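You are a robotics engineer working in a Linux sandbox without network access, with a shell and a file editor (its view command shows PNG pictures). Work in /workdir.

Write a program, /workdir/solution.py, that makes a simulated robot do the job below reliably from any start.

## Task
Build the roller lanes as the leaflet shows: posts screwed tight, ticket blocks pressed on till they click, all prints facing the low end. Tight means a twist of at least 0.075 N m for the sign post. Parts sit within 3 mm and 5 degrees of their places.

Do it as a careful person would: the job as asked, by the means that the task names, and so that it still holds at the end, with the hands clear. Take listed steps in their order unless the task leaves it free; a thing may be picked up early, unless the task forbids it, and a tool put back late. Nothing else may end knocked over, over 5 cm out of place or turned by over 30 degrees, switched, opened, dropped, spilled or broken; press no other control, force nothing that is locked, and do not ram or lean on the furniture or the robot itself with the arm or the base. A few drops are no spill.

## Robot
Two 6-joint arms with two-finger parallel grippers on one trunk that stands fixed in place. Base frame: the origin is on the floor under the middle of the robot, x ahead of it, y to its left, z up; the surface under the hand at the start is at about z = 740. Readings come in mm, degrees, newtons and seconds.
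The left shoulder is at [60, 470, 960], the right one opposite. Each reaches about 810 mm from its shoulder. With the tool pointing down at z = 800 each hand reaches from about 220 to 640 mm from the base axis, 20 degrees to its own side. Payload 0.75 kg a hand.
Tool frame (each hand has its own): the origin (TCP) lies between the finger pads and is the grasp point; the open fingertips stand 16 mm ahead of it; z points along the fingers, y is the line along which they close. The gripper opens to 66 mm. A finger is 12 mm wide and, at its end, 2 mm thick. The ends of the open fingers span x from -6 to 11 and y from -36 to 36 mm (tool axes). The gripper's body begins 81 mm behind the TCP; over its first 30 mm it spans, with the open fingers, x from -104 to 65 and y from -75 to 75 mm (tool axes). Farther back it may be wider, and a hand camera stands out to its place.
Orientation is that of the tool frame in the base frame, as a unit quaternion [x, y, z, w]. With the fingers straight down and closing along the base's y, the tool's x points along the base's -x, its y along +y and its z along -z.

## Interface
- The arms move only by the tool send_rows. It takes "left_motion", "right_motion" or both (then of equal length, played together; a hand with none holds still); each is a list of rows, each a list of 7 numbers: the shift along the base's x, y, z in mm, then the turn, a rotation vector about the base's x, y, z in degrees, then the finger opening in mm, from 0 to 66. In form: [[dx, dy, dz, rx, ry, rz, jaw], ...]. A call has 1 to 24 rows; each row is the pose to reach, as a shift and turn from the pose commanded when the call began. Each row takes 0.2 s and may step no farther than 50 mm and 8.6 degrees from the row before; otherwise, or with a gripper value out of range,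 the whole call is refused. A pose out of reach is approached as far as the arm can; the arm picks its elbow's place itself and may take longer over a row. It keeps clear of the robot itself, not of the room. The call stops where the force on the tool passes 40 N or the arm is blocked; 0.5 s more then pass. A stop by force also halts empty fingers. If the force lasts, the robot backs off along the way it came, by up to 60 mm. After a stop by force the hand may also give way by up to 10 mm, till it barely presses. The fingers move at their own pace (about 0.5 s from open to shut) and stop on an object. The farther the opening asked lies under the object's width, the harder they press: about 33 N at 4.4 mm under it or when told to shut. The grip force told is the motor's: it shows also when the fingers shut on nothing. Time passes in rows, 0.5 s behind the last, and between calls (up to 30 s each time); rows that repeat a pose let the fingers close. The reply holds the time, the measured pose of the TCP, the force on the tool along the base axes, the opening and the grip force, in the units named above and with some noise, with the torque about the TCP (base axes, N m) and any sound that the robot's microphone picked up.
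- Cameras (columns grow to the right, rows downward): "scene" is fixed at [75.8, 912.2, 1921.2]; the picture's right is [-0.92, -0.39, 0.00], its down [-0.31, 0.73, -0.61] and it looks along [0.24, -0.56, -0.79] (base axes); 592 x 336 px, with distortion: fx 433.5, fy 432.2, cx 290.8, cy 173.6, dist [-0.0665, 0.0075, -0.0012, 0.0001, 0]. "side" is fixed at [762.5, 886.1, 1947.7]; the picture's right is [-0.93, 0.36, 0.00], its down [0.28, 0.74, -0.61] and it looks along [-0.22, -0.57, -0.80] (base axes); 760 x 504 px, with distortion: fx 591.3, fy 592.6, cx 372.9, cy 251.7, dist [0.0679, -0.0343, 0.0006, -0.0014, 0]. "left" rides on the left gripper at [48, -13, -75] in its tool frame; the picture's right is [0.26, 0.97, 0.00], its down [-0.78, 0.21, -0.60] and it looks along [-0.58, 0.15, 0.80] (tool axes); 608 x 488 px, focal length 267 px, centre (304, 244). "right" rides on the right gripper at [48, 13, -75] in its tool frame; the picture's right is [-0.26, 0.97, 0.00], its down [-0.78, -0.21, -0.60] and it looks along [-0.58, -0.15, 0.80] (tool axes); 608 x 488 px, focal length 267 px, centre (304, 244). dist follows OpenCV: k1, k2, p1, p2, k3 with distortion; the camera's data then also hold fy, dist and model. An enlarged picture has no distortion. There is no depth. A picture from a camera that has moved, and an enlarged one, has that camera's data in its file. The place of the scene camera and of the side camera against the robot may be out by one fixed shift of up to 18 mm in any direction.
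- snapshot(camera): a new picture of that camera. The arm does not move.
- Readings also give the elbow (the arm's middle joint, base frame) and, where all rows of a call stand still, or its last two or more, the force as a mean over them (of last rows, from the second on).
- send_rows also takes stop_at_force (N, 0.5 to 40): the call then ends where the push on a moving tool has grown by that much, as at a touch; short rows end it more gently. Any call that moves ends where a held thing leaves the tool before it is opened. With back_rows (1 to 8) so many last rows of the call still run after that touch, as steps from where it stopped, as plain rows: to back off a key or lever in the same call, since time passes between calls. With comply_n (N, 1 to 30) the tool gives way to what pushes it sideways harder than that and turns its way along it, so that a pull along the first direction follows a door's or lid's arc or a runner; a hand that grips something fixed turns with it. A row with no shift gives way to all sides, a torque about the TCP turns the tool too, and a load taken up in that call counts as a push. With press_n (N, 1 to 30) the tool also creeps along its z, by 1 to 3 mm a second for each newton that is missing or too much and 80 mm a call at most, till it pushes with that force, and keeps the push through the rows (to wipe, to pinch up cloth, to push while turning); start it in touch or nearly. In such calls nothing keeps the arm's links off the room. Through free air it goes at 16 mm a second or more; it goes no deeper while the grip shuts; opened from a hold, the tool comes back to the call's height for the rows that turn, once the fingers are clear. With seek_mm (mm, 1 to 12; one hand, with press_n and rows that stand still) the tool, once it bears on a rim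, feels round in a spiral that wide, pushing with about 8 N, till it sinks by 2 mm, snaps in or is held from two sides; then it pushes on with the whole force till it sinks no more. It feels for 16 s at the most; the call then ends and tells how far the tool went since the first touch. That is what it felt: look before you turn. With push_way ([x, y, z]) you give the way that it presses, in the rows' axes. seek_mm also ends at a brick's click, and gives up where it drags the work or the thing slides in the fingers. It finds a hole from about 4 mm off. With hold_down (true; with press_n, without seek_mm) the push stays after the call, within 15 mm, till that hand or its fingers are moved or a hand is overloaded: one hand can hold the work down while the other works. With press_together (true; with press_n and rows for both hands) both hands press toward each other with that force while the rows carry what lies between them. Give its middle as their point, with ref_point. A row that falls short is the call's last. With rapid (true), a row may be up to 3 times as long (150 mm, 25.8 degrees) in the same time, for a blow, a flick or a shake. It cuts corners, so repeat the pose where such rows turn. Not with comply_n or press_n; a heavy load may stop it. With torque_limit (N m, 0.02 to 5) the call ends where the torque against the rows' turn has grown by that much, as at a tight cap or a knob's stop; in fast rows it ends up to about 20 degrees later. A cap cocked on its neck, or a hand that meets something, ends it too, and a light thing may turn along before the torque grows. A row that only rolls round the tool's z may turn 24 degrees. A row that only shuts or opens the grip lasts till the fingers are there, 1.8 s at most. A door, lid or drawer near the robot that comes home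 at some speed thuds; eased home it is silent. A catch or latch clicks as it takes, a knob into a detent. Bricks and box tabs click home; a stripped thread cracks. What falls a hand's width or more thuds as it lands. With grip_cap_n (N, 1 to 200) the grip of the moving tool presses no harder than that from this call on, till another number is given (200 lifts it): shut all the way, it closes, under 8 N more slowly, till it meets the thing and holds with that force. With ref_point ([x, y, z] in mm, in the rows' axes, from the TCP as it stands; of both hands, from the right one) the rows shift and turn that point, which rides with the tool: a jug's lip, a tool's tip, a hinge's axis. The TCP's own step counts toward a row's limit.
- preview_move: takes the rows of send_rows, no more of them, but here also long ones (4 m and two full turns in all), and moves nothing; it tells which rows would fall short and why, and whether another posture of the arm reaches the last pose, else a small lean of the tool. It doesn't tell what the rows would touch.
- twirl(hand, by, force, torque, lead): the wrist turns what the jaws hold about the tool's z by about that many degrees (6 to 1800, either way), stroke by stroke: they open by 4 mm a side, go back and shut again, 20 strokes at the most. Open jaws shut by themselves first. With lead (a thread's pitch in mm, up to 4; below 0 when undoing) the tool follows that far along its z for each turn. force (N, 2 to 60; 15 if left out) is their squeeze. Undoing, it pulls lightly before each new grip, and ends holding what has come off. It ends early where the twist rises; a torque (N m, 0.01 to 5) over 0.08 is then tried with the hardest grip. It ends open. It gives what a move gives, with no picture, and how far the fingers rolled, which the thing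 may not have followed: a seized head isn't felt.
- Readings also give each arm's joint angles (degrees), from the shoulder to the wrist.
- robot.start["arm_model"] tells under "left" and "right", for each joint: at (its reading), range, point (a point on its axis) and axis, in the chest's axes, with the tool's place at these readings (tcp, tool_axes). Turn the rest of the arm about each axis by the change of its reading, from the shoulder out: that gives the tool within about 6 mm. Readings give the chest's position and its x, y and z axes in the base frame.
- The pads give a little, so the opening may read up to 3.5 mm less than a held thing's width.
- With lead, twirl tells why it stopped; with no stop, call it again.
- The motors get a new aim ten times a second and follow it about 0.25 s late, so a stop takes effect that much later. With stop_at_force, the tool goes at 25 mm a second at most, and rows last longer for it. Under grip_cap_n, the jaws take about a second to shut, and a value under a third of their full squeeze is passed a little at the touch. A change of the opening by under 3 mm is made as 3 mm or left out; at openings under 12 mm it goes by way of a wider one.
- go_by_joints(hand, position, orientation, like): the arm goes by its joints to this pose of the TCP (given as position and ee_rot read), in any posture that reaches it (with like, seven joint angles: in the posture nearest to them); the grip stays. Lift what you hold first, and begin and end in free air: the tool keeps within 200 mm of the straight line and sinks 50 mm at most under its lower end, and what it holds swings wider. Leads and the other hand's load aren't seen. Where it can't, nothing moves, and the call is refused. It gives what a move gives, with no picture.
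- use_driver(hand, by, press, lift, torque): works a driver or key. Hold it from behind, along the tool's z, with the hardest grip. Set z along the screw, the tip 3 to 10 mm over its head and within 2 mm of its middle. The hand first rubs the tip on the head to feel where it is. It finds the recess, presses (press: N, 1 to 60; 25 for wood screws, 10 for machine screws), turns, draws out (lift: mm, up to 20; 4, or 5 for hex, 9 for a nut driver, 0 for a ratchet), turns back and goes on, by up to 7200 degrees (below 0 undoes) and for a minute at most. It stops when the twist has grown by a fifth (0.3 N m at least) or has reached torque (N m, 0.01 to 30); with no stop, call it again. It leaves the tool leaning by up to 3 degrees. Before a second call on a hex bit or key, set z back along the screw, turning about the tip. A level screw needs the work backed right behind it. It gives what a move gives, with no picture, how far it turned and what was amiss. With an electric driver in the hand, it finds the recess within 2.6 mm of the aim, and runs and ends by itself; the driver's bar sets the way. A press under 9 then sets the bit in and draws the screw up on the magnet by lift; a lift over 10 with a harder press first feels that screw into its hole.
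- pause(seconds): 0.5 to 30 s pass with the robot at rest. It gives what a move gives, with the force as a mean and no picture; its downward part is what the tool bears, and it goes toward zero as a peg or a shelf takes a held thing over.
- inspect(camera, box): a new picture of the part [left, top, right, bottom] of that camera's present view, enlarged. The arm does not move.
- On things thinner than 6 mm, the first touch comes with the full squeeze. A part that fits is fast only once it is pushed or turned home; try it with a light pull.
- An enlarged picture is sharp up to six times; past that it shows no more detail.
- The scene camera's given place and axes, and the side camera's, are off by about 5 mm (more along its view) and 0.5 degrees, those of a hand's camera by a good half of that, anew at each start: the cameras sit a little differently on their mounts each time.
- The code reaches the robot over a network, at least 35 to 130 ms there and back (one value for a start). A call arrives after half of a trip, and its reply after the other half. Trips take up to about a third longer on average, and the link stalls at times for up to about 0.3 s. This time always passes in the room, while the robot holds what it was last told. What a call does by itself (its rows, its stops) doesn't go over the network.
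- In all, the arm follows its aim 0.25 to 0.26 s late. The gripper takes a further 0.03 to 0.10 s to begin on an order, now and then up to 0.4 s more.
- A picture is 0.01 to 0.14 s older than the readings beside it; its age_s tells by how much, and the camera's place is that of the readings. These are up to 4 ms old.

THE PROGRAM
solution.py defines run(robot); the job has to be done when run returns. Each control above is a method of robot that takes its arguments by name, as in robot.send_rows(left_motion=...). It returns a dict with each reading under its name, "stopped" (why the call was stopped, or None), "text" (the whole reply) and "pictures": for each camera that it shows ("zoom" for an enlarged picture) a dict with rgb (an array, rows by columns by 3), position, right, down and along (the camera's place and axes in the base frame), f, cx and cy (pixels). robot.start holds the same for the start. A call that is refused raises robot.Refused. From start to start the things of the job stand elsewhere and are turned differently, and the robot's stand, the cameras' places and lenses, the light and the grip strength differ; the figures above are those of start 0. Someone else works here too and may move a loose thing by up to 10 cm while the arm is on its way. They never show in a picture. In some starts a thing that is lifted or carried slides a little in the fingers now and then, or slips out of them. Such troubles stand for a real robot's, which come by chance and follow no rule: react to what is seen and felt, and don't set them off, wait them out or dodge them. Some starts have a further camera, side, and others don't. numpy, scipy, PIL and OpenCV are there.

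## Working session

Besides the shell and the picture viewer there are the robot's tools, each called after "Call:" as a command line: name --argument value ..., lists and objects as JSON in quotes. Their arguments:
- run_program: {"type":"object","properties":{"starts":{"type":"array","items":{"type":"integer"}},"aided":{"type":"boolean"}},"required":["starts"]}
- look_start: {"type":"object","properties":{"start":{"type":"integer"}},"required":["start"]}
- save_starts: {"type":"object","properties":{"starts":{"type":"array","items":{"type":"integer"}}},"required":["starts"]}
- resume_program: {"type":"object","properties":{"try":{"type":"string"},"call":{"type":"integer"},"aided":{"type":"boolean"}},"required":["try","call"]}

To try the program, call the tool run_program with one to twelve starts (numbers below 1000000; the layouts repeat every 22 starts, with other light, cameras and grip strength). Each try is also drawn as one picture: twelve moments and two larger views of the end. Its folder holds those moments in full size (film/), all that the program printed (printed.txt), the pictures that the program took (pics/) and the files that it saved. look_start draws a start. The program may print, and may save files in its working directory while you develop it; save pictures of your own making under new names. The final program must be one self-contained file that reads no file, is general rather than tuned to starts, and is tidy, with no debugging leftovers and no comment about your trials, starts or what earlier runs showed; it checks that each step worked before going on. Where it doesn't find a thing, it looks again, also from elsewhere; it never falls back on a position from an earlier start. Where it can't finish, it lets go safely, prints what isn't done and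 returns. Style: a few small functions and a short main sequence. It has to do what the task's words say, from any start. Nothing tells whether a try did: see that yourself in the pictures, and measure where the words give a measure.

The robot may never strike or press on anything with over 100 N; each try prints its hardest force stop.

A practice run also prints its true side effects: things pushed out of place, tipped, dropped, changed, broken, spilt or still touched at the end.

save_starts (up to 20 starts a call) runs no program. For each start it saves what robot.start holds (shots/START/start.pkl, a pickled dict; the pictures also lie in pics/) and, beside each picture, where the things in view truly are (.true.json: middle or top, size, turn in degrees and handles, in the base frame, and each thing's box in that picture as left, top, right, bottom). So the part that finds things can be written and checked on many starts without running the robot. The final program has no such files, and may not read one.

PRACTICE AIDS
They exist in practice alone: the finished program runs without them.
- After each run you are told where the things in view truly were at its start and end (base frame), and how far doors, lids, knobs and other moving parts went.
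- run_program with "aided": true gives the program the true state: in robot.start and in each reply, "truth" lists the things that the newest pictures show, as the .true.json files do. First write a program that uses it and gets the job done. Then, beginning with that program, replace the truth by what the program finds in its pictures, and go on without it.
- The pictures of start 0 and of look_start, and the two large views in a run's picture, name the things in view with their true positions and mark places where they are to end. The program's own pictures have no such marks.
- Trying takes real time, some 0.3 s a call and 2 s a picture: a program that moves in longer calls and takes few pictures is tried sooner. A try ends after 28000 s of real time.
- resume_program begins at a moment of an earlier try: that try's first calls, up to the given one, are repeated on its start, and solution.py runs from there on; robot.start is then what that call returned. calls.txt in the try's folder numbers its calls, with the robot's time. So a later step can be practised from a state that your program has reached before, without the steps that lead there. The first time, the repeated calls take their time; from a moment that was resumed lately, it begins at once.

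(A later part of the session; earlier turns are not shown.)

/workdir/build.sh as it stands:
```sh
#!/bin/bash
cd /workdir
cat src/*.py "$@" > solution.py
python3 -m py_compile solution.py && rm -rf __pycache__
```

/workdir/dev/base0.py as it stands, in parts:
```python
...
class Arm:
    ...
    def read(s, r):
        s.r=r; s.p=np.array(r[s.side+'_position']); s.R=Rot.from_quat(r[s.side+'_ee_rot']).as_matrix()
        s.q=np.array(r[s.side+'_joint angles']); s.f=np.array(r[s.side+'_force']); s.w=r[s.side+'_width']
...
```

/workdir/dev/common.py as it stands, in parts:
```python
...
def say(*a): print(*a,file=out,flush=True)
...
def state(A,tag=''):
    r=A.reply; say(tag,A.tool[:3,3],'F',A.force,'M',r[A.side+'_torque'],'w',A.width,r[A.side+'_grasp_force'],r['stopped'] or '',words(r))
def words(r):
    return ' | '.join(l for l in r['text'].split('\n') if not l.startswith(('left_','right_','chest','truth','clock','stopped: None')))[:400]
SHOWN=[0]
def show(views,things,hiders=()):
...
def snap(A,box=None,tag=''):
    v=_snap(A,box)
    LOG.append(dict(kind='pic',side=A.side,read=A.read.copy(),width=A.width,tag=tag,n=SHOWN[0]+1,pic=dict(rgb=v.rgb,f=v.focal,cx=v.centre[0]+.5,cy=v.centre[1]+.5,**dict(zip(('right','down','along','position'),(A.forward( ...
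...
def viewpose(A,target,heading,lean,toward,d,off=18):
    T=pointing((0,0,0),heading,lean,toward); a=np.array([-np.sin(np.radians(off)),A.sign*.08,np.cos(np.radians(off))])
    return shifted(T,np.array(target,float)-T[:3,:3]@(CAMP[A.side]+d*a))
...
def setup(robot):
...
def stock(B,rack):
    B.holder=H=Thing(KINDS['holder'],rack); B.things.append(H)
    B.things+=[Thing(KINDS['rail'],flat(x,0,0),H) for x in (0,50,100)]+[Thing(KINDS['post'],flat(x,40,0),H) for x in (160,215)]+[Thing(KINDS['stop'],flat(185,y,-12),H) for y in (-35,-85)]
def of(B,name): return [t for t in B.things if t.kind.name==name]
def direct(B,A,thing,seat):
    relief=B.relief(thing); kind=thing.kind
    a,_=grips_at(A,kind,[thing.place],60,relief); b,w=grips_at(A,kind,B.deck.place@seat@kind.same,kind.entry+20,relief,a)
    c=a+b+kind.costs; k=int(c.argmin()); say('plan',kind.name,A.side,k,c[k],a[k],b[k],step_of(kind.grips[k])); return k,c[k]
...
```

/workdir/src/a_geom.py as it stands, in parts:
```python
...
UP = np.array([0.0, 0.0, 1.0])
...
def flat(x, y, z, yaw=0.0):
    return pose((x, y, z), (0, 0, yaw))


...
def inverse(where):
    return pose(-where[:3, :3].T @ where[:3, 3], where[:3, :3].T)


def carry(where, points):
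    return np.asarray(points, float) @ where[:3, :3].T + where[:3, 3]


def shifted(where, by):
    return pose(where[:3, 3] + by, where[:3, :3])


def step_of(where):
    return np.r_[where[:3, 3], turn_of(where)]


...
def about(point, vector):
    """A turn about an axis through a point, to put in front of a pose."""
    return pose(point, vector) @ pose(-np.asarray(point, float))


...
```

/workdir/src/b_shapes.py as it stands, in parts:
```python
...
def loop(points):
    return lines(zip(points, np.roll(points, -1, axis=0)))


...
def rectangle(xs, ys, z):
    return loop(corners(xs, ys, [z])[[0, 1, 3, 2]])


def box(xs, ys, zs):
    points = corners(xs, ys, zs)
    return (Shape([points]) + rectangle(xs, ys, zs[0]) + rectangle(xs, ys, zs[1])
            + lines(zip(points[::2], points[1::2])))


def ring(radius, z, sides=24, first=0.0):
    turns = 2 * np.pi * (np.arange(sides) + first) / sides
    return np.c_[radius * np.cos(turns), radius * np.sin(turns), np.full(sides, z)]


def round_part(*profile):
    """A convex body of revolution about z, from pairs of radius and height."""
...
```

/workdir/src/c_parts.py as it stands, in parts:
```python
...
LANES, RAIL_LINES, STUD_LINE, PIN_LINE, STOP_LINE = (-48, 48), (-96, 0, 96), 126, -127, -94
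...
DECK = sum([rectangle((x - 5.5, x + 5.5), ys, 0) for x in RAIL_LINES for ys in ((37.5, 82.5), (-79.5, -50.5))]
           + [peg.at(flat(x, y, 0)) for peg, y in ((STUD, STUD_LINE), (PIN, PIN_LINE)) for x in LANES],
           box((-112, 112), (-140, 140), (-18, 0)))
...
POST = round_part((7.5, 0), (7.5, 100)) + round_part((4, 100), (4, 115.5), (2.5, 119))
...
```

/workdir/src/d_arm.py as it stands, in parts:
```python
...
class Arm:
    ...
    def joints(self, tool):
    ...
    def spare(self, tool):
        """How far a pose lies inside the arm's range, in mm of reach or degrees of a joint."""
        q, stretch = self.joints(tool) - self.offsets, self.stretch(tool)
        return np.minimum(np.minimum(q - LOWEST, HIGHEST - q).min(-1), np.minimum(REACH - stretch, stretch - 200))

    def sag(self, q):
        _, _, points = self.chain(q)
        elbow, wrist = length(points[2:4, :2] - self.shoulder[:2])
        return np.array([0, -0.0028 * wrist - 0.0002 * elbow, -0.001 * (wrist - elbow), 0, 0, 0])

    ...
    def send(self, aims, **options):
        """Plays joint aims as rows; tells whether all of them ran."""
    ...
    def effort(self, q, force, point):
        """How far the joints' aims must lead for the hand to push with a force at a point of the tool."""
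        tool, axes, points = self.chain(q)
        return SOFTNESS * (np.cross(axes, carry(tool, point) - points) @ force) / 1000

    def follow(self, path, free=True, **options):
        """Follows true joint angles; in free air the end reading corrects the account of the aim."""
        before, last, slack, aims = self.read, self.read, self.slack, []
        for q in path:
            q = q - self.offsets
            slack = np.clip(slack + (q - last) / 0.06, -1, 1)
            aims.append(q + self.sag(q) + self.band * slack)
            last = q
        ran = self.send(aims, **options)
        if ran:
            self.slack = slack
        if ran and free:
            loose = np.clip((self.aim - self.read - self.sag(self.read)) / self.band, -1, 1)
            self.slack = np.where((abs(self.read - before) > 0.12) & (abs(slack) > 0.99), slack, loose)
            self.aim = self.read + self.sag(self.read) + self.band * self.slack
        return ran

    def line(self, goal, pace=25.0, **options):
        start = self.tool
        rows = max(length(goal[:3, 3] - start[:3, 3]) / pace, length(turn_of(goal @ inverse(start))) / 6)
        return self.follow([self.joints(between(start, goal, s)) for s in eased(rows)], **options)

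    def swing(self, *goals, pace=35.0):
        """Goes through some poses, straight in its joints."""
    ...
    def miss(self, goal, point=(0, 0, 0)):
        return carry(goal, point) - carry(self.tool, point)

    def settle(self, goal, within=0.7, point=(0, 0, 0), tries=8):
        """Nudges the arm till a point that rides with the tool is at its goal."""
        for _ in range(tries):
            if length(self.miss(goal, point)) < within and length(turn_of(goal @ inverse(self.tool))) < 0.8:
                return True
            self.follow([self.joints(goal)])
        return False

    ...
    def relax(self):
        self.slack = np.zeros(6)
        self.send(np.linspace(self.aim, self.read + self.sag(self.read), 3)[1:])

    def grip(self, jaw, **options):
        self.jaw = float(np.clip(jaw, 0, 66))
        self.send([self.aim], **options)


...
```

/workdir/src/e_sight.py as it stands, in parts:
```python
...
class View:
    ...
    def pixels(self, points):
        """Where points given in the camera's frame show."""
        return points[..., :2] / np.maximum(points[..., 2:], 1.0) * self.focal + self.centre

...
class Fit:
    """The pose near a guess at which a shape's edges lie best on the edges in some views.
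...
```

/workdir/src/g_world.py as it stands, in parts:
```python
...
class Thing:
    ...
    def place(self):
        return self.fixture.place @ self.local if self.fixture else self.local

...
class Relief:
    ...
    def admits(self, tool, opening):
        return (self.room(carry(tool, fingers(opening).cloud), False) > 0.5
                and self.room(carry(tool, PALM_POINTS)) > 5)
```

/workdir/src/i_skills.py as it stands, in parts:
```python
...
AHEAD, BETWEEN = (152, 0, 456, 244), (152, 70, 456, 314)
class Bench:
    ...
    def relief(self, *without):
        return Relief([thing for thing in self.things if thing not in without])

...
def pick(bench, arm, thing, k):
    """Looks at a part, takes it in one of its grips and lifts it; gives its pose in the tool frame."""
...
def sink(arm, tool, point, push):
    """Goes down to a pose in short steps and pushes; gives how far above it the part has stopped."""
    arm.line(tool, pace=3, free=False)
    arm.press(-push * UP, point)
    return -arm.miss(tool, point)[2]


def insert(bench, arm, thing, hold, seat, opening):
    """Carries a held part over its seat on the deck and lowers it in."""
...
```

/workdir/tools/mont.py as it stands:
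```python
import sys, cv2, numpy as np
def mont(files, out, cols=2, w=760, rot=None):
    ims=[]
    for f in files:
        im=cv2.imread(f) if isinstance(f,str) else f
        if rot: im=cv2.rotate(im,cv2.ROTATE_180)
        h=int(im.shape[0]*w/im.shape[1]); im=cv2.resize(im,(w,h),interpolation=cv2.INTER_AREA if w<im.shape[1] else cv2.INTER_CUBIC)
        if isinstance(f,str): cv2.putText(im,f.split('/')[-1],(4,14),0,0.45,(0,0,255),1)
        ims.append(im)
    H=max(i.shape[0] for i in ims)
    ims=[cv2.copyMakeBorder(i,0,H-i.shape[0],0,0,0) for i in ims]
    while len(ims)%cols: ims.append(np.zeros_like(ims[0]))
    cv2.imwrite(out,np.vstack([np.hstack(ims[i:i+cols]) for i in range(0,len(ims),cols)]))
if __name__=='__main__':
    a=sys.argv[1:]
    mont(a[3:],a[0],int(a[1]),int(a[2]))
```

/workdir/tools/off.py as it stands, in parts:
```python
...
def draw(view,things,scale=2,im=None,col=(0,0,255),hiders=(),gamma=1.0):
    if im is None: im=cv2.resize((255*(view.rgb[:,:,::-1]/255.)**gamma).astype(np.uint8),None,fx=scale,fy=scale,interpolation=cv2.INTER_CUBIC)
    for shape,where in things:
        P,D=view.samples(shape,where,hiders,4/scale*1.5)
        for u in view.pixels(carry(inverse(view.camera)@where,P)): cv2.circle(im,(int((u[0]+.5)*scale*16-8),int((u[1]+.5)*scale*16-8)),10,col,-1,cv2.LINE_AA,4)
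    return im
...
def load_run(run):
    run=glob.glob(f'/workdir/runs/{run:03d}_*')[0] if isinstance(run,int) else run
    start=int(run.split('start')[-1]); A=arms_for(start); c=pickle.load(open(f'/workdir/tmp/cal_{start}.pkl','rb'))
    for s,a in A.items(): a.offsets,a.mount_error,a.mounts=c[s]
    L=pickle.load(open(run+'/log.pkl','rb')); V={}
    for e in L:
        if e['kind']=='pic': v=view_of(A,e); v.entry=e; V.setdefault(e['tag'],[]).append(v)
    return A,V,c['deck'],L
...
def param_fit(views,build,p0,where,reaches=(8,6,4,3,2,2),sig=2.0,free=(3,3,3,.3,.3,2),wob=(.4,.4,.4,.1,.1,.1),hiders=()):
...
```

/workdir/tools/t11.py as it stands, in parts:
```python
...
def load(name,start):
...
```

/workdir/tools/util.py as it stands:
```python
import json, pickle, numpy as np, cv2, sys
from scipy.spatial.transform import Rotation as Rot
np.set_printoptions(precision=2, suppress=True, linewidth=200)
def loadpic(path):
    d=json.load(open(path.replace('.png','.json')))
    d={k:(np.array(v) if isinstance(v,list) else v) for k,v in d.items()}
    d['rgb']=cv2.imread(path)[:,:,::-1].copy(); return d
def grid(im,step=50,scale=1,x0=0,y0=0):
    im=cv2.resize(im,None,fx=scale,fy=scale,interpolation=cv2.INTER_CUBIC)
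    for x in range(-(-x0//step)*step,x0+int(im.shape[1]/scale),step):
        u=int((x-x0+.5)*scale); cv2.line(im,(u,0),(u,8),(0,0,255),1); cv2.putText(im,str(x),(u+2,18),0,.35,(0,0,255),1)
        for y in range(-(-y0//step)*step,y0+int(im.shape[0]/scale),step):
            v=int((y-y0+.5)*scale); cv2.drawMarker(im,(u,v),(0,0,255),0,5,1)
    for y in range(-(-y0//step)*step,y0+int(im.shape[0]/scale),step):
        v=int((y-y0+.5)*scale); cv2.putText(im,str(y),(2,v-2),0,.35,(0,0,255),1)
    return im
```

```bash
cd /workdir && cat runs/014_start1/out.txt; python3 tools/mont.py tmp/m.png 2 900 runs/014_start1/s00[2-3].jpg runs/014_start1/s001.jpg runs/014_start1/s00[4-6].jpg
```

```text
plan post right 558 0.2849064144306938 0.14265681044028936 0.14224960399040446 [ -1.77  -1.77  76.   166.3   68.88  -0.  ]
  fixture holder 0.83 769 [ 0.48 -0.4  -1.6  -0.06  0.13  0.  ] [0.05 0.09 0.1  0.04 0.04 0.03]
    [s001]
  at grip [-0.08 -0.05 -0.3 ]
  shut [ 488.66 -520.86  830.13] F [ 0.7 -0.7  2.8] M [0.07, 0.14, -0.01] w 13.6 32.0  right joints allow a turn about the tool's z of: [290.0, -50.0]
  lifted [ 490.9  -520.5   853.19] F [-1.4  0.2 -5.4] M [-0.06, -0.23, 0.04] w 13.6 32.0  right joints allow a turn about the tool's z of: [290.0, -50.0]
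  held post 0.83 162 [-0.3   0.18  0.12  0.3   0.22  0.07] [0.16 0.05 0.23 0.04 0.1  0.77]
    [s002]
  fixture deck 0.90 128 [-0.77 -0.13  0.39 -0.16  0.17 -0.  ] [0.15 0.1  0.32 0.22 0.14 0.1 ]
    [s003]
  over [ -0.37   0.48 -14.51] [-0.06 -0.25 -0.12]
    [s004]
  entered 4.233769241923483 [ 0.86  1.43 -4.23] [0.2 0.1 6.7]
    [s005]
press 8 [ 0.57  1.25 -4.02] [ 2.8  2.6 18.9]
press 12 [ 0.63  0.9  -3.46] [-1.4 -1.9 20. ]
press 4 [ 0.58  0.73 -3.35] [-0.2 -0.3 13.8]
turn 144.6015036408142 -3.0760572781713336
 [ 296.11 -109.72  837.07] F [ 2.7  3.2 16. ] M [-0.17, 0.28, 0.01] w 13.6 31.6  right joints allow a turn about the tool's z of: [30.0, -320.0]
turn 159.4955815992684 -2.9613168128170173
 [ 295.43 -109.74  836.95] F [ 0.4  1.9 10.6] M [0.17, 0.05, 0.01] w 13.6 31.8  right joints allow a turn about the tool's z of: [10.0, -330.0]
turn 174.7977616968519 -2.890440648950971
 [ 294.88 -109.58  836.87] F [-1.2 -1.3  8.3] M [0.18, 0.01, 0.0] w 13.6 32.2  right joints allow a turn about the tool's z of: [0.0, -350.0]
turn 174.9104418997028 -2.8966134349573167
 [ 294.88 -109.5   836.88] F [0.3 1.5 9.5] M [-0.06, 0.03, 0.07] w 13.6 32.2  right hand out of reach, approached as far as the arm can: row 1 (row 1: joint 6 at its end (1 is at the shoulder); short by 2.0 mm and 7.0 degrees) | right joints allow a turn about the tool's z of: [0.0, -350.0]
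turn 175.21448790182907 -2.871018262401776
 [ 295.04 -109.66  836.86] F [1.2 2.7 7.9] M [-0.16, 0.01, 0.09] w 13.6 32.1  right hand out of reach, approached as far as the arm can: row 1 (row 1: joint 6 at its end (1 is at the shoulder); short by 1.0 mm and 7.0 degrees) | right joints allow a turn about the tool's z of: [0.0, -350.0]
turn 175.41434309378783 -2.864048759908769
 [ 295.06 -109.68  836.85] F [-1.8  2.1  7.1] M [-0.21, 0.01, 0.04] w 13.6 31.8  right hand out of reach, approached as far as the arm can: row 1 (row 1: joint 6 at its end (1 is at the shoulder); short by 1.0 mm and 7.0 degrees) | right joints allow a turn about the tool's z of: [0.0, -350.0]
turn 175.1863436340697 -2.7694134870769176
 [ 295.17 -109.72  836.75] F [-1.   3.7  7.8] M [-0.27, -0.02, 0.06] w 13.6 31.9  right hand out of reach, approached as far as the arm can: row 1 (row 1: joint 6 at its end (1 is at the shoulder); short by 2.0 mm and 7.0 degrees) | right joints allow a turn about the tool's z of: [0.0, -350.0]
turn 175.21320315289609 -2.760247245005303
 [ 295.25 -109.75  836.74] F [-2.1  5.6  8.6] M [-0.25, -0.05, 0.09] w 13.6 32.1  right hand out of reach, approached as far as the arm can: row 1 (row 1: joint 6 at its end (1 is at the shoulder); short by 1.0 mm and 7.0 degrees) | right joints allow a turn about the tool's z of: [0.0, -350.0]
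    [s006]
```

View /workdir/tmp/m.png

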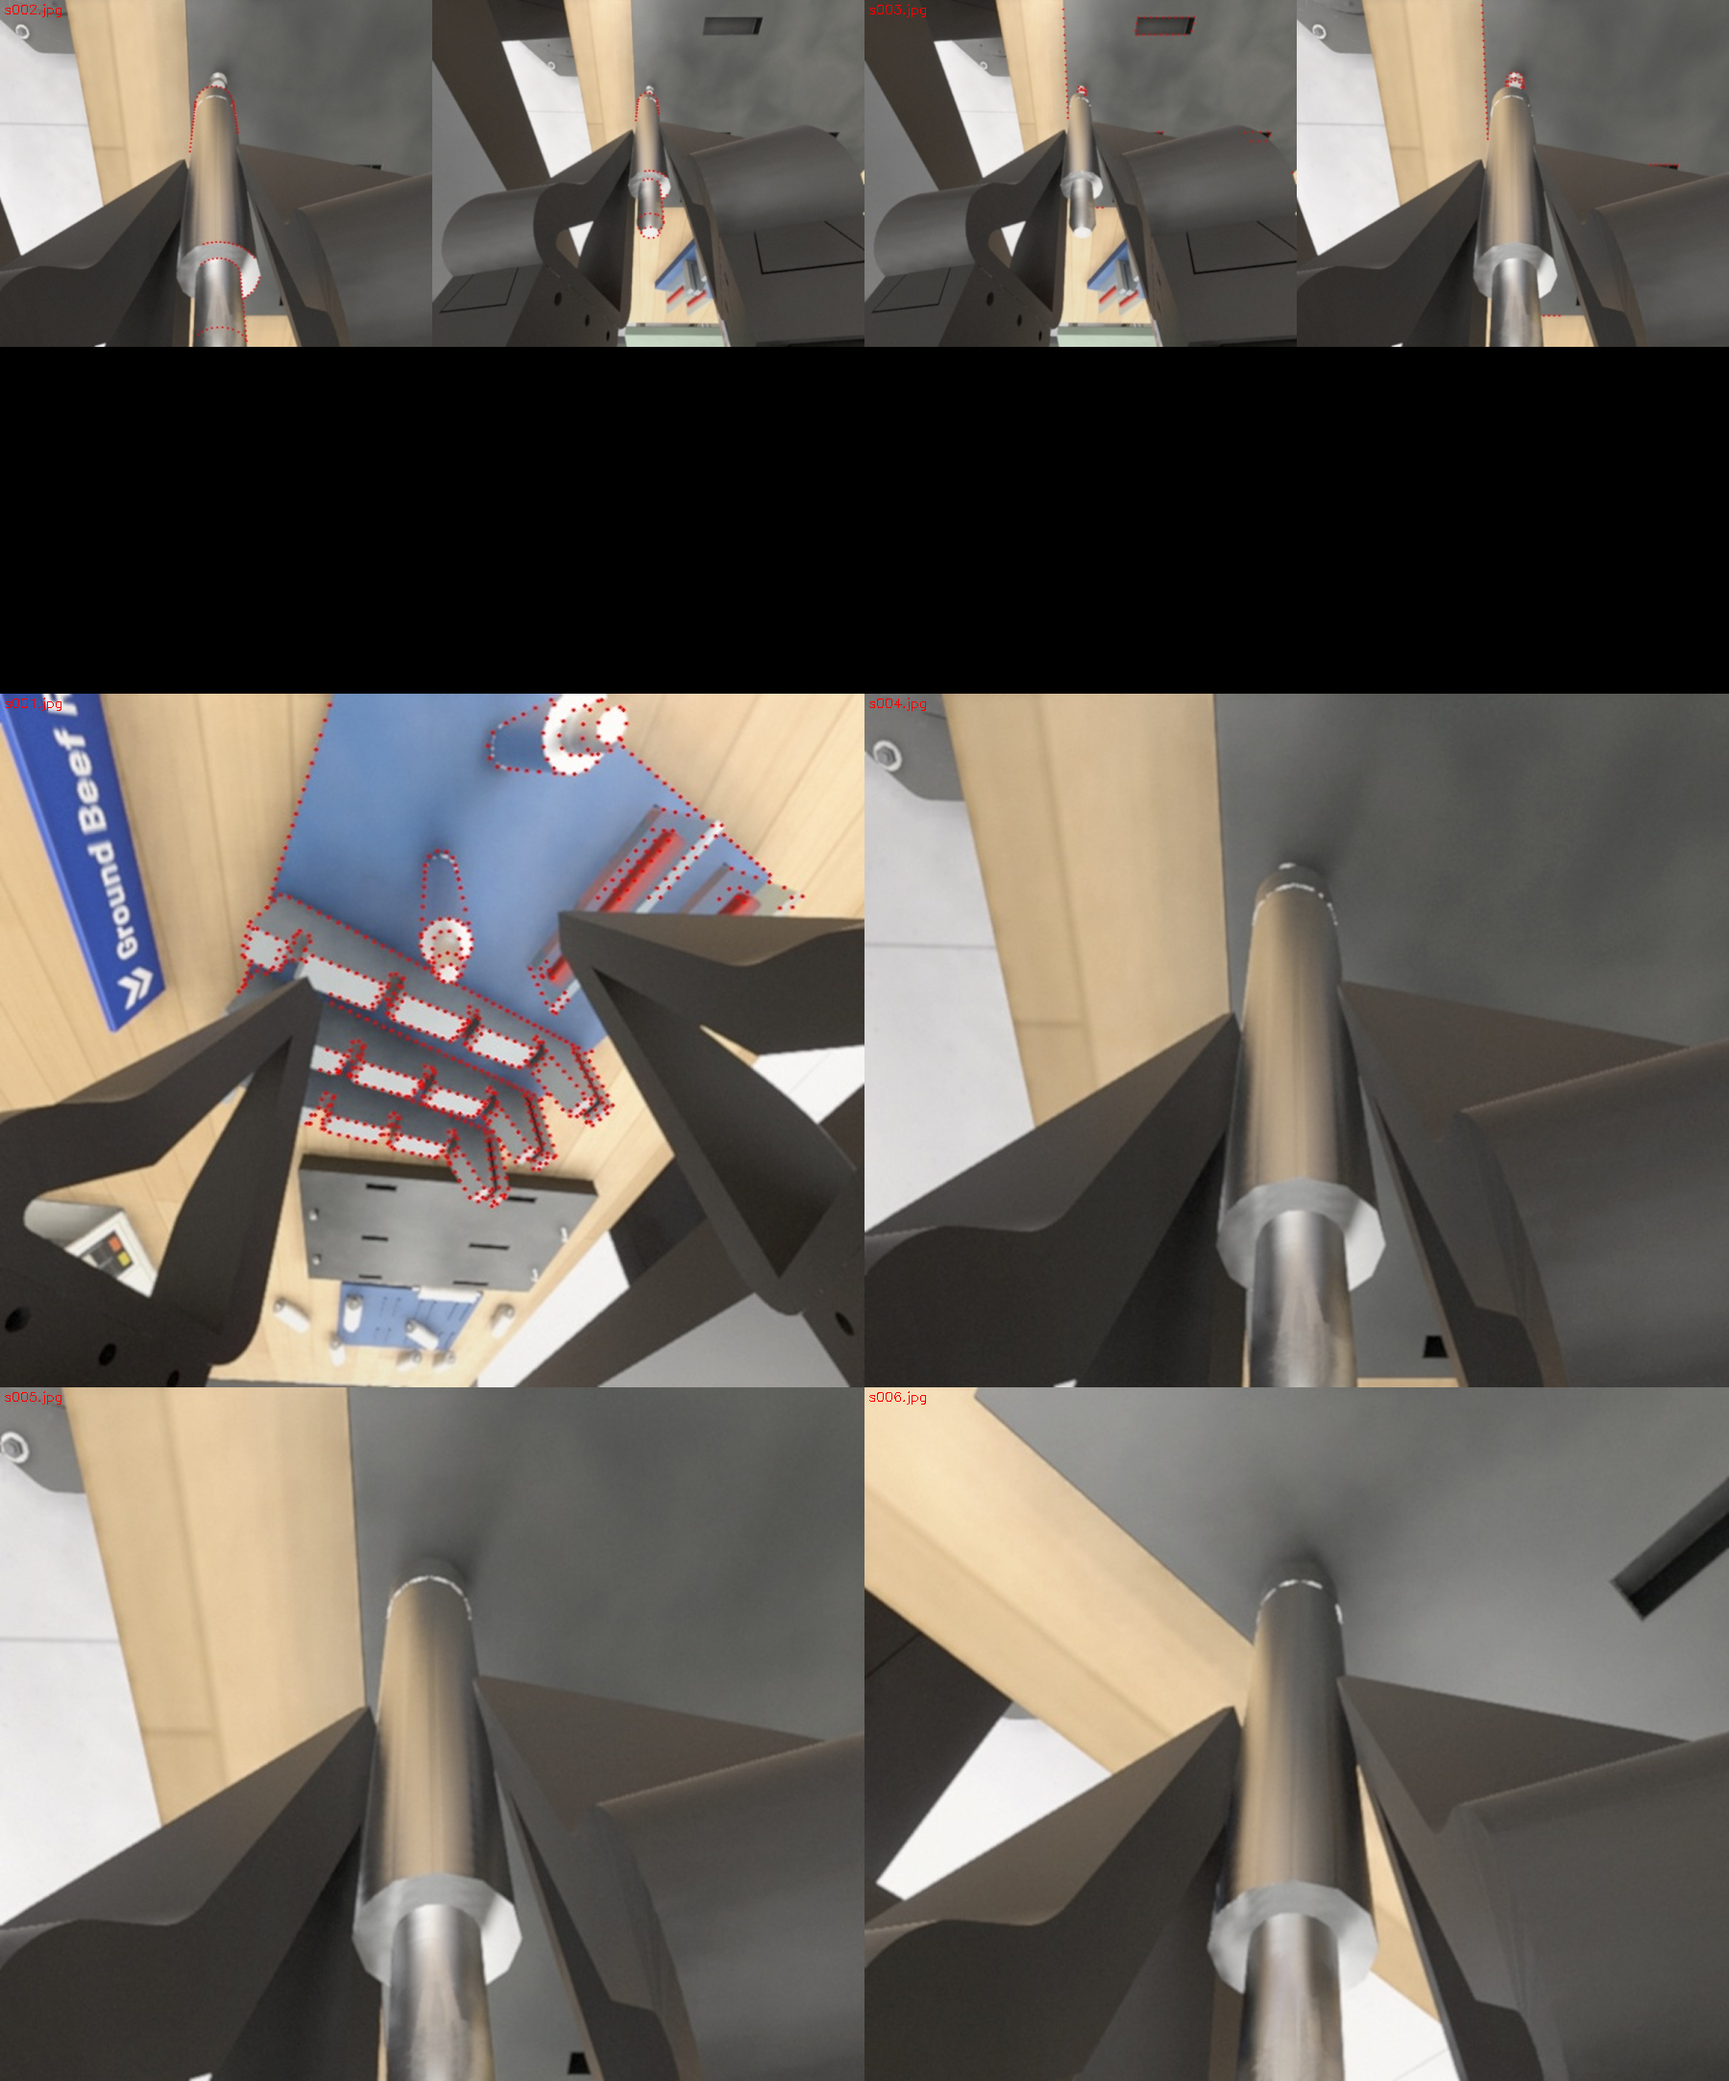

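```bash
cd /workdir && python3 - <<'EOF'
s=open('/workdir/src/d_arm.py').read()
old=s[s.index("    def follow(self"):s.index("    def line(self")]
new='''    def follow(self, path, push=None, point=(0, 0, 0), **options):
        """Follows true joint angles, pushing with a force if one is given.

        In free air the end reading corrects the account of the aim.
        """
        before, last, slack, aims = self.read, self.read, self.slack, []
        for q in path:
            q = q - self.offsets
            slack = np.clip(slack + (q - last) / 0.06, -1, 1)
            aims.append(q + self.sag(q) + self.band * slack + (0 if push is None else self.effort(q, push, point)))
            last = q
        ran = self.send(aims, **options)
        if ran:
            self.slack = slack
        if ran and push is None:
            loose = np.clip((self.aim - self.read - self.sag(self.read)) / self.band, -1, 1)
            self.slack = np.where((abs(self.read - before) > 0.12) & (abs(slack) > 0.99), slack, loose)
            self.aim = self.read + self.sag(self.read) + self.band * self.slack
        return ran

'''
s=s.replace(old,new)
open('/workdir/src/d_arm.py','w').write(s)
s=open('/workdir/src/i_skills.py').read()
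s=s.replace("arm.line(tool, pace=3, free=False)","arm.line(tool, pace=3, push=0 * UP)")
open('/workdir/src/i_skills.py','w').write(s)
s=open('/workdir/dev/common.py').read()
s=s.replace("('left_','right_','chest','truth','clock','stopped: None')","('left_','right_','chest','truth','clock','stopped: None','right joints allow','left joints allow')")
open('/workdir/dev/common.py','w').write(s)
EOF
cat > dev/e7.py <<'EOF'
def postz(r): return [(t['centre'],t['yaw'],t['tilt']) for t in r.get('truth',[]) if t['name']=='sign post']
def main(robot):
    B=setup(robot); A=B.right; stock(B,flat(506.5,-358.3,756,-109.7))
    post=of(B,'post')[0]; seat=flat(48,126,0)
    k,c=direct(B,A,post,seat); hold=pick(B,A,post,k)
    tool,hold=insert(B,A,post,hold,seat,28); point=hold[:3,3]; foot=carry(tool,point)
    A.tag='turn'
    def at(th,z): return shifted(about(foot,[0,0,-th])@tool,z*UP)
    def arc(a,b,z,**o): return A.follow([A.joints(at(th,z)) for th in np.linspace(a,b,int(abs(b-a)/7)+2)[1:]],**o)
    z=-A.miss(tool,point)[2]; th=0; hi=160-A.joints(tool)[5]; lo=hi-180
    r=robot.snapshot(camera='right'); say(postz(r))
    for n in range(14):
        while th<hi-1:
            nx=min(th+45,hi); ran=arc(th,nx,z,push=-3*UP,point=point,torque_limit=0.1); th=nx; z=-A.miss(tool,point)[2]
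            state(A,'turn %.0f %.2f'%(A.read[5],z))
            if not ran: break
        r=robot.snapshot(camera='right'); say(postz(r))
        if not ran: break
        A.relax(); A.grip(27); arc(hi,lo,z); th=lo; A.settle(at(lo,z),tries=2); A.grip(0); A.grip(0)
    show([snap(A,BETWEEN)],[])
    A.relax(); A.grip(30); A.line(shifted(A.tool,80*UP))
EOF
./build.sh dev/common.py dev/e7.py
```

```text
(no output)
```

Call:
run_program --starts '[1]' --aided true

```text
start 1: the program ran to its end; ended at 232 s after 148 calls; force stops 0; side effects: none; picture: runs/015_start1/film.png
truly, at the start (base frame, mm): lane deck middle [421.0, -153.0, 756.0], turned 91.0 degrees; side rail middle [501.0, -361.0, 778.0], turned -110.0 degrees; side rail middle [484.0, -408.0, 778.0], turned -110.0 degrees; side rail middle [467.0, -455.0, 778.0], turned -110.0 degrees; roller middle [273.0, 90.0, 751.0], turned -88.0 degrees; roller middle [587.0, 121.0, 751.0], turned -64.0 degrees; roller middle [515.0, 252.0, 757.0], turned 95.0 degrees; roller middle [378.0, -6.0, 751.0], turned -2.0 degrees; roller middle [324.0, 295.0, 754.0], turned 82.0 degrees; roller middle [388.0, 148.0, 757.0], turned -54.0 degrees; roller middle [388.0, 299.0, 754.0], turned 76.0 degrees; roller middle [498.0, 78.0, 757.0], turned -90.0 degrees; front stop middle [359.0, -506.0, 774.0], turned -110.0 degrees; front stop middle [406.0, -523.0, 774.0], turned -110.0 degrees; header sign middle [655.0, -511.0, 765.0], turned -92.0 degrees; sign post middle [485.0, -525.0, 815.0], turned -110.0 degrees
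truly, at the end (base frame, mm): lane deck middle [421.0, -153.0, 756.0], turned 91.0 degrees; side rail middle [501.0, -361.0, 778.0], turned -110.0 degrees; side rail middle [484.0, -408.0, 778.0], turned -110.0 degrees; side rail middle [467.0, -455.0, 778.0], turned -110.0 degrees; roller middle [273.0, 90.0, 751.0], turned -88.0 degrees; roller middle [587.0, 121.0, 751.0], turned -64.0 degrees; roller middle [515.0, 252.0, 757.0], turned 95.0 degrees; roller middle [378.0, -6.0, 751.0], turned -2.0 degrees; roller middle [324.0, 295.0, 754.0], turned 82.0 degrees; roller middle [388.0, 148.0, 757.0], turned -54.0 degrees; roller middle [388.0, 299.0, 754.0], turned 76.0 degrees; roller middle [498.0, 78.0, 757.0], turned -90.0 degrees; front stop middle [359.0, -506.0, 774.0], turned -110.0 degrees; front stop middle [406.0, -523.0, 774.0], turned -110.0 degrees; header sign middle [655.0, -511.0, 765.0], turned -92.0 degrees; sign post middle [294.0, -108.0, 821.0], turned 61.0 degrees
```

```bash
cd /workdir && tail -n +9 runs/015_start1/out.txt | cut -c1-250
```

```text
  fixture deck 0.89 126 [-0.78  0.14  0.22 -0.09  0.17 -0.01] [0.14 0.11 0.26 0.2  0.14 0.1 ]
    [s003]
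  over [ -0.38   0.37 -14.61] [ 0.07 -0.1   0.11]
    [s004]
  entered 4.280257266591661 [-0.28 -0.2  -4.28] [-1.3 -2.5 15.4]
[([294.0, -107.0, 824.0], 61.0, 0)]
turn 159 4.15 [ 295.02 -111.86  837.31] F [ 1.7  2.7 -1.7] M [0.31, -0.15, -0.01] w 13.6 31.8  
[([293.0, -108.0, 824.0], 31.0, 0)]
turn 24 3.94 [ 300.8  -103.84  837.17] F [ 1.6  3.  -0.3] M [0.19, -0.15, 0.02] w 13.6 31.9  
turn 69 4.07 [ 301.46 -107.78  837.28] F [2.8 5.1 0.1] M [0.27, -0.16, 0.01] w 13.6 31.9  
turn 114 3.74 [ 299.33 -110.55  836.95] F [ 2.4  3.9 -0.1] M [0.23, -0.22, 0.04] w 13.6 32.1  
turn 158 3.49 [ 295.36 -111.53  836.7 ] F [5.5 7.5 0.9] M [-0.3, 0.01, 0.05] w 13.6 32.0  
[([294.0, -108.0, 824.0], -149.0, 0)]
turn 24 4.63 [ 302.13 -104.3   837.84] F [4.3 5.7 8. ] M [-0.25, 0.21, 0.01] w 13.6 31.7  
turn 68 4.48 [ 302.48 -109.01  837.71] F [4.6 6.8 1.5] M [-0.16, 0.09, 0.03] w 13.6 31.9  
turn 113 4.22 [ 299.88 -112.63  837.42] F [5.4 5.4 1. ] M [-0.03, 0.11, -0.02] w 13.6 31.7  
turn 158 4.02 [ 295.36 -113.21  837.21] F [ 1.6 -1.1  2.8] M [0.12, -0.26, 0.08] w 13.6 32.1  
[([294.0, -108.0, 823.0], 31.0, 0)]
turn 23 4.21 [ 301.69 -104.67  837.4 ] F [3.4 5.4 5.8] M [-0.26, 0.19, 0.05] w 13.6 32.0  
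turn 68 4.14 [ 302.2  -108.57  837.34] F [2.6 6.1 2.7] M [-0.08, 0.06, 0.01] w 13.6 32.2  
turn 113 3.92 [ 299.81 -111.95  837.11] F [5.3 7.2 2. ] M [-0.2, 0.12, 0.0] w 13.6 32.2  
turn 158 3.81 [ 295.86 -112.69  836.97] F [5.1 5.2 1.9] M [-0.21, -0.08, 0.05] w 13.6 31.8  
[([294.0, -108.0, 822.0], -148.0, 0)]
turn 23 6.25 [ 304.31 -103.26  839.49] F [7.1 8.5 5.1] M [-0.07, 0.06, 0.02] w 13.6 32.0  
turn 68 5.99 [ 305.07 -109.27  839.19] F [ 6.8  8.9 -0.1] M [0.05, -0.21, 0.04] w 13.6 31.6  
turn 113 5.87 [ 301.5  -114.11  839.04] F [5.3 3.9 3.1] M [-0.1, -0.09, 0.08] w 13.6 31.9  
turn 158 5.50 [ 295.41 -115.32  838.67] F [ 1.6 -0.5  1.7] M [0.1, -0.28, 0.11] w 13.6 32.1  
[([294.0, -108.0, 822.0], 32.0, 0)]
turn 24 5.20 [ 301.29 -104.77  838.41] F [ 3.6  8.3 -0.3] M [-0.1, 0.15, 0.02] w 13.6 31.9  
turn 69 4.83 [ 301.65 -108.13  838.04] F [3.6 6.9 1.8] M [-0.18, 0.21, 0.05] w 13.6 32.3  
turn 114 4.62 [ 299.81 -110.94  837.85] F [ 3.6  4.1 -0.2] M [0.22, -0.15, 0.07] w 13.6 32.4  
turn 159 4.47 [ 296.3  -111.51  837.69] F [ 3.9  4.2 -0.1] M [0.28, -0.17, 0.02] w 13.6 31.8  
[([294.0, -108.0, 821.0], -148.0, 0)]
turn 23 5.54 [ 302.63 -104.27  838.78] F [5.3 8.6 4.6] M [-0.23, 0.12, 0.02] w 13.6 32.6  
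turn 68 5.39 [ 303.24 -108.73  838.62] F [5.7 8.1 1.5] M [-0.13, 0.12, 0.04] w 13.6 32.3  
turn 113 5.23 [ 300.36 -112.62  838.43] F [ 8.6  8.9 -0.1] M [-0.28, 0.02, 0.12] w 13.6 31.7  
turn 158 4.95 [ 295.93 -113.14  838.17] F [4.3 4.2 0.6] M [0.11, -0.03, 0.08] w 13.6 31.8  
[([294.0, -108.0, 821.0], 61.0, 0)]
turn 23 4.14 [ 302.09 -104.29  837.34] F [1.6 3.9 0.1] M [0.16, -0.08, 0.14] w 13.6 31.9  
turn 68 3.99 [ 302.94 -108.58  837.22] F [ 4.9  7.7 -0.4] M [0.0, -0.02, 0.12] w 13.6 32.0  
turn 112 3.36 [ 300.61 -112.36  836.58] F [ 5.   6.8 -0.4] M [0.09, -0.04, 0.17] w 13.6 32.6  
turn 158 2.96 [ 296.01 -112.67  836.17] F [7.2 4.9 0.3] M [-0.16, -0.04, 0.16] w 13.6 32.1  
[([294.0, -108.0, 821.0], 61.0, 0)]
turn 23 3.40 [ 302.5  -104.01  836.61] F [4.4 5.9 6.7] M [-0.19, 0.17, 0.13] w 13.6 32.5  
turn 68 2.69 [ 304.12 -109.01  835.91] F [5.2 6.8 2.9] M [-0.23, 0.09, 0.14] w 13.6 32.2  
turn 113 1.78 [ 299.53 -110.67  834.98] F [3.  3.3 1. ] M [0.17, -0.1, 0.19] w 13.6 32.3  
turn 158 1.03 [ 296.27 -112.23  834.22] F [5.6 6.3 0.4] M [-0.14, -0.03, 0.19] w 13.6 32.0  
[([294.0, -108.0, 821.0], 61.0, 0)]
turn 22 0.19 [ 301.48 -104.73  833.4 ] F [-3.6 -1.9  0.9] M [0.3, -0.13, -0.04] w 13.6 32.2 stopped in row 7 (right hand): the torque grew by the amount asked; the commanded pose is now the measured one stopped in row 7 (right hand): the torque grew 
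[([294.0, -108.0, 821.0], 61.0, 0)]
    [s005]
```

```bash
cd /workdir && tail -3 runs/015_start1/calls.txt | cut -c1-200; cat > dev/e8.py <<'EOF'
def main(robot):
    B=setup(robot); A=B.left; deck=B.deck.place; foot=carry(deck,(48,126,5))
    best=None
    for hd in range(-180,180,10):
        for tw in range(-180,180,10):
            T=viewpose(A,foot,hd,42,tw,150)
            c=(T@A.lens)[:3,3]
            if A.spare(T)>8 and B.relief().admits(shifted(T,-25*UP),66) and (best is None or c[2]<best[0]): best=(c[2],T)
    T=best[1]; say(best[0],T); A.swing(shifted(T,150*UP),T)
    v=snap(A); u=v.pixels(carry(inverse(v.camera),foot)); say(u)
    z=snap(A,[int(x) for x in (u[0]-60,u[1]-58,u[0]+60,u[1]+38)])
    say([t for t in robot.snapshot(camera='left')['truth'] if t['name'] in('sign post','lane deck')])
    show([v,z],[(DECK,deck)])
EOF
./build.sh dev/common.py dev/e8.py
```

```text
146 229.2 s send_rows
147 230.1 s send_rows
148 231.9 s send_rows
```

Call:
resume_program --try "015_start1" --call 148 --aided true

```text
start 1: the program ran to its end; ended at 245 s after 7 calls; force stops 0; side effects: none; picture: runs/016_start1/film.png
truly, at the start (base frame, mm): lane deck middle [421.0, -153.0, 756.0], turned 91.0 degrees; side rail middle [501.0, -361.0, 778.0], turned -110.0 degrees; side rail middle [484.0, -408.0, 778.0], turned -110.0 degrees; side rail middle [467.0, -455.0, 778.0], turned -110.0 degrees; roller middle [273.0, 90.0, 751.0], turned -88.0 degrees; roller middle [587.0, 121.0, 751.0], turned -64.0 degrees; roller middle [515.0, 252.0, 757.0], turned 95.0 degrees; roller middle [378.0, -6.0, 751.0], turned -2.0 degrees; roller middle [324.0, 295.0, 754.0], turned 82.0 degrees; roller middle [388.0, 148.0, 757.0], turned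 -54.0 degrees; roller middle [388.0, 299.0, 754.0], turned 76.0 degrees; roller middle [498.0, 78.0, 757.0], turned -90.0 degrees; front stop middle [359.0, -506.0, 774.0], turned -110.0 degrees; front stop middle [406.0, -523.0, 774.0], turned -110.0 degrees; header sign middle [655.0, -511.0, 765.0], turned -92.0 degrees; sign post middle [485.0, -525.0, 815.0], turned -110.0 degrees
truly, at the end (base frame, mm): lane deck middle [421.0, -153.0, 756.0], turned 91.0 degrees; side rail middle [501.0, -361.0, 778.0], turned -110.0 degrees; side rail middle [484.0, -408.0, 778.0], turned -110.0 degrees; side rail middle [467.0, -455.0, 778.0], turned -110.0 degrees; roller middle [273.0, 90.0, 751.0], turned -88.0 degrees; roller middle [587.0, 121.0, 751.0], turned -64.0 degrees; roller middle [515.0, 252.0, 757.0], turned 95.0 degrees; roller middle [378.0, -6.0, 751.0], turned -2.0 degrees; roller middle [324.0, 295.0, 754.0], turned 82.0 degrees; roller middle [388.0, 148.0, 757.0], turned -54.0 degrees; roller middle [388.0, 299.0, 754.0], turned 76.0 degrees; roller middle [498.0, 78.0, 757.0], turned -90.0 degrees; front stop middle [359.0, -506.0, 774.0], turned -110.0 degrees; front stop middle [406.0, -523.0, 774.0], turned -110.0 degrees; header sign middle [655.0, -511.0, 765.0], turned -92.0 degrees; sign post middle [294.0, -108.0, 821.0], turned 61.0 degrees
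```

```bash
cd /workdir && cat runs/016_start1/out.txt; ls start0 start0/pics tmp | head -60
```

```text
834.6359452025348 [[  0.6    0.67  -0.43 325.73]
 [  0.45  -0.73  -0.51 -72.83]
 [ -0.66   0.12  -0.74 814.48]
 [  0.     0.     0.     1.  ]]
[294.2 165.3]
[{'name': 'lane deck', 'centre': [421.0, -153.0, 756.0], 'size': [224.0, 280.0, 32.0], 'yaw': 91.0, 'tilt': 0, 'foot_top_z': [740.0, 772.0]}, {'name': 'sign post', 'centre': [294.0, -108.0, 821.0], 'size': [15.0, 15.0, 119.0], 'yaw': 61.0, 'tilt': 0, 'foot_top_z': [761.0, 880.0]}]
    [s001]
start0:
pics

start0/pics:
000_left.json
000_left.png
000_right.json
000_right.png
000_scene.json
000_scene.png
000_side.json
000_side.png

tmp:
a.png
b.png
cal_1.pkl
cal_12.pkl
h0.png
h1.png
h2.png
h3.png
h4.png
h5.png
h6.png
m.png
m2.png
m3.png
masks.pkl
res.pkl
res2.pkl
res3.pkl
```

View /workdir/runs/016_start1/s001.jpg

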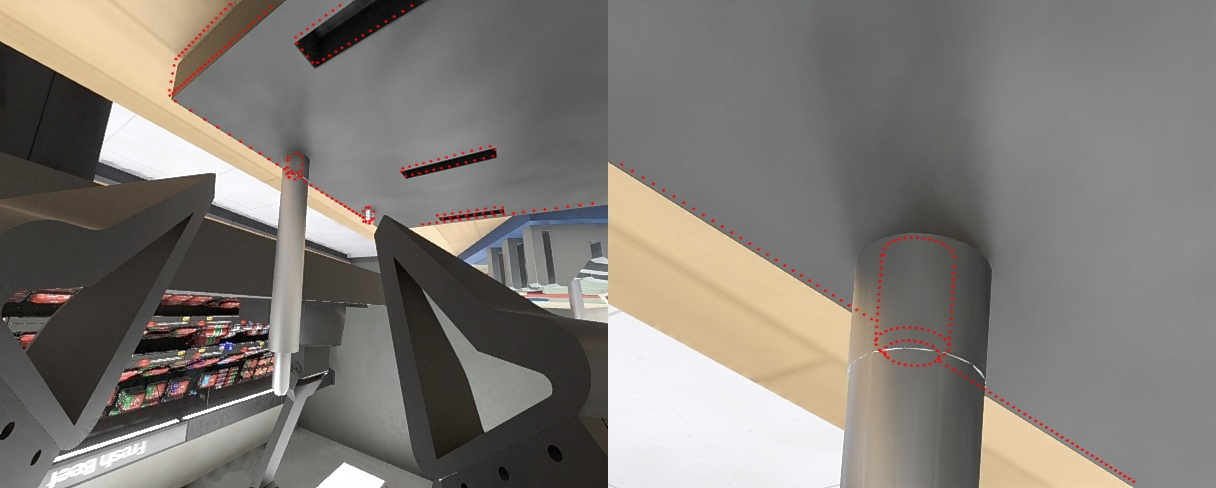

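```bash
cd /workdir && cat > tools/t22.py <<'EOF'
from off import *
A,V,deck,LOG=load_run(16)
v,z=V['']
def mk(t,sh,ph):
    S=round_part((4,0),(4,sh-1),(3,sh)); P=round_part((4,0),(4,ph-4),(2.5,ph))
    return sum([rectangle((x - 5.5, x + 5.5), ys, 0) for x in RAIL_LINES for ys in ((37.5, 82.5), (-79.5, -50.5))]+[S.at(flat(-48,126,0))]+[P.at(flat(x,-127,0)) for x in LANES],box((-112,112),(-140,140),(-t,0)))
f=Fit([v,z],mk(18,11.5,14),deck,(3,3,3,1,1,1),(8,6,4,3,2,2)); print(f.share,step_of(inverse(deck)@f.place),f.doubt)
S,pl=param_fit([v],mk,dict(t=18,sh=11.5,ph=14),f.place,reaches=(6,4,3,2,2),free=(1,1,1,.3,.3,.3))
for z0 in (0,3):
    p=Fit([v,z],POST+loop(ring(7.5,12)),f.place@flat(48,126,z0),(.3,.3,5,1,1,.01),(8,6,4,3,2,2)); print(p.share,step_of(inverse(f.place)@p.place),p.doubt)
im=draw(v,[(S,pl[0]),(POST,p.place)],2,gamma=.7)[:860,250:1216]; cv2.imwrite('/workdir/tmp/a.png',im)
EOF
cd tools && python3 t22.py
```

```text
0.8896551724137931 [-0.67  0.06  1.07 -0.08  0.46  0.35] [0.11 0.18 0.15 0.08 0.04 0.05]
t=17.87(0.26) sh=11.36(0.75) ph=14.00(2.00)
 pose [ 424.17 -151.42  759.15] 91.81631493448751 share 0.96
0.7194244604316546 [ 48.14 125.79   0.44   0.28  -0.06  -0.  ] [0.17 0.15 0.13 0.35 0.4  0.01]
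0.7564575645756457 [ 47.67 126.12   1.31  -0.19  -0.55  -0.  ] [0.17 0.15 0.09 0.25 0.29 0.01]
```

```bash
cd /workdir && cat >> tools/t22.py <<'EOF'
def mp(z0,ring_z,sh,tp,top,x,y): return (round_part((7.5,z0),(7.5,sh))+round_part((4,sh),(4,tp),(2.5,top))+loop(ring(7.5,ring_z))).at(flat(48+x,126+y,0))+mk(18,11.5,14)
for d in (0,3):
    S,pl=param_fit([v,z],mp,dict(z0=d,ring_z=12+d,sh=100+d,tp=115.5+d,top=119+d,x=0,y=0),f.place,reaches=(6,4,3,2,2),free=(1,1,1,.3,.3,.3),wob=(.01,)*6)
im=np.hstack([draw(v,[(S,pl[0])],4,gamma=.7)[560:1660,1000:1350][::2,::2][:488],draw(z,[(S,pl[1])],1,gamma=.7)]); cv2.imwrite('/workdir/tmp/a.png',im)
EOF
cd tools && python3 t22.py | tail -4; cd ..; python3 - <<'EOF'
import pickle
L=pickle.load(open('/workdir/runs/015_start1/log.pkl','rb'))
import json,glob
print(open('/workdir/runs/015_start1/printed.txt').read()[:500])
EOF
```

```text
z0=-0.49(0.31) ring_z=12.42(0.17) sh=100.88(0.23) tp=116.02(0.59) top=120.23(0.38) x=-1.24(0.20) y=1.20(0.23)
 pose [ 424.5  -151.45  758.96] 91.75187881871877 share 0.88
z0=0.81(0.29) ring_z=12.72(0.17) sh=102.97(0.35) tp=119.68(0.34) top=120.44(0.48) x=-1.22(0.20) y=1.10(0.24)
 pose [ 424.41 -151.47  758.95] 91.75451785566007 share 0.89
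```

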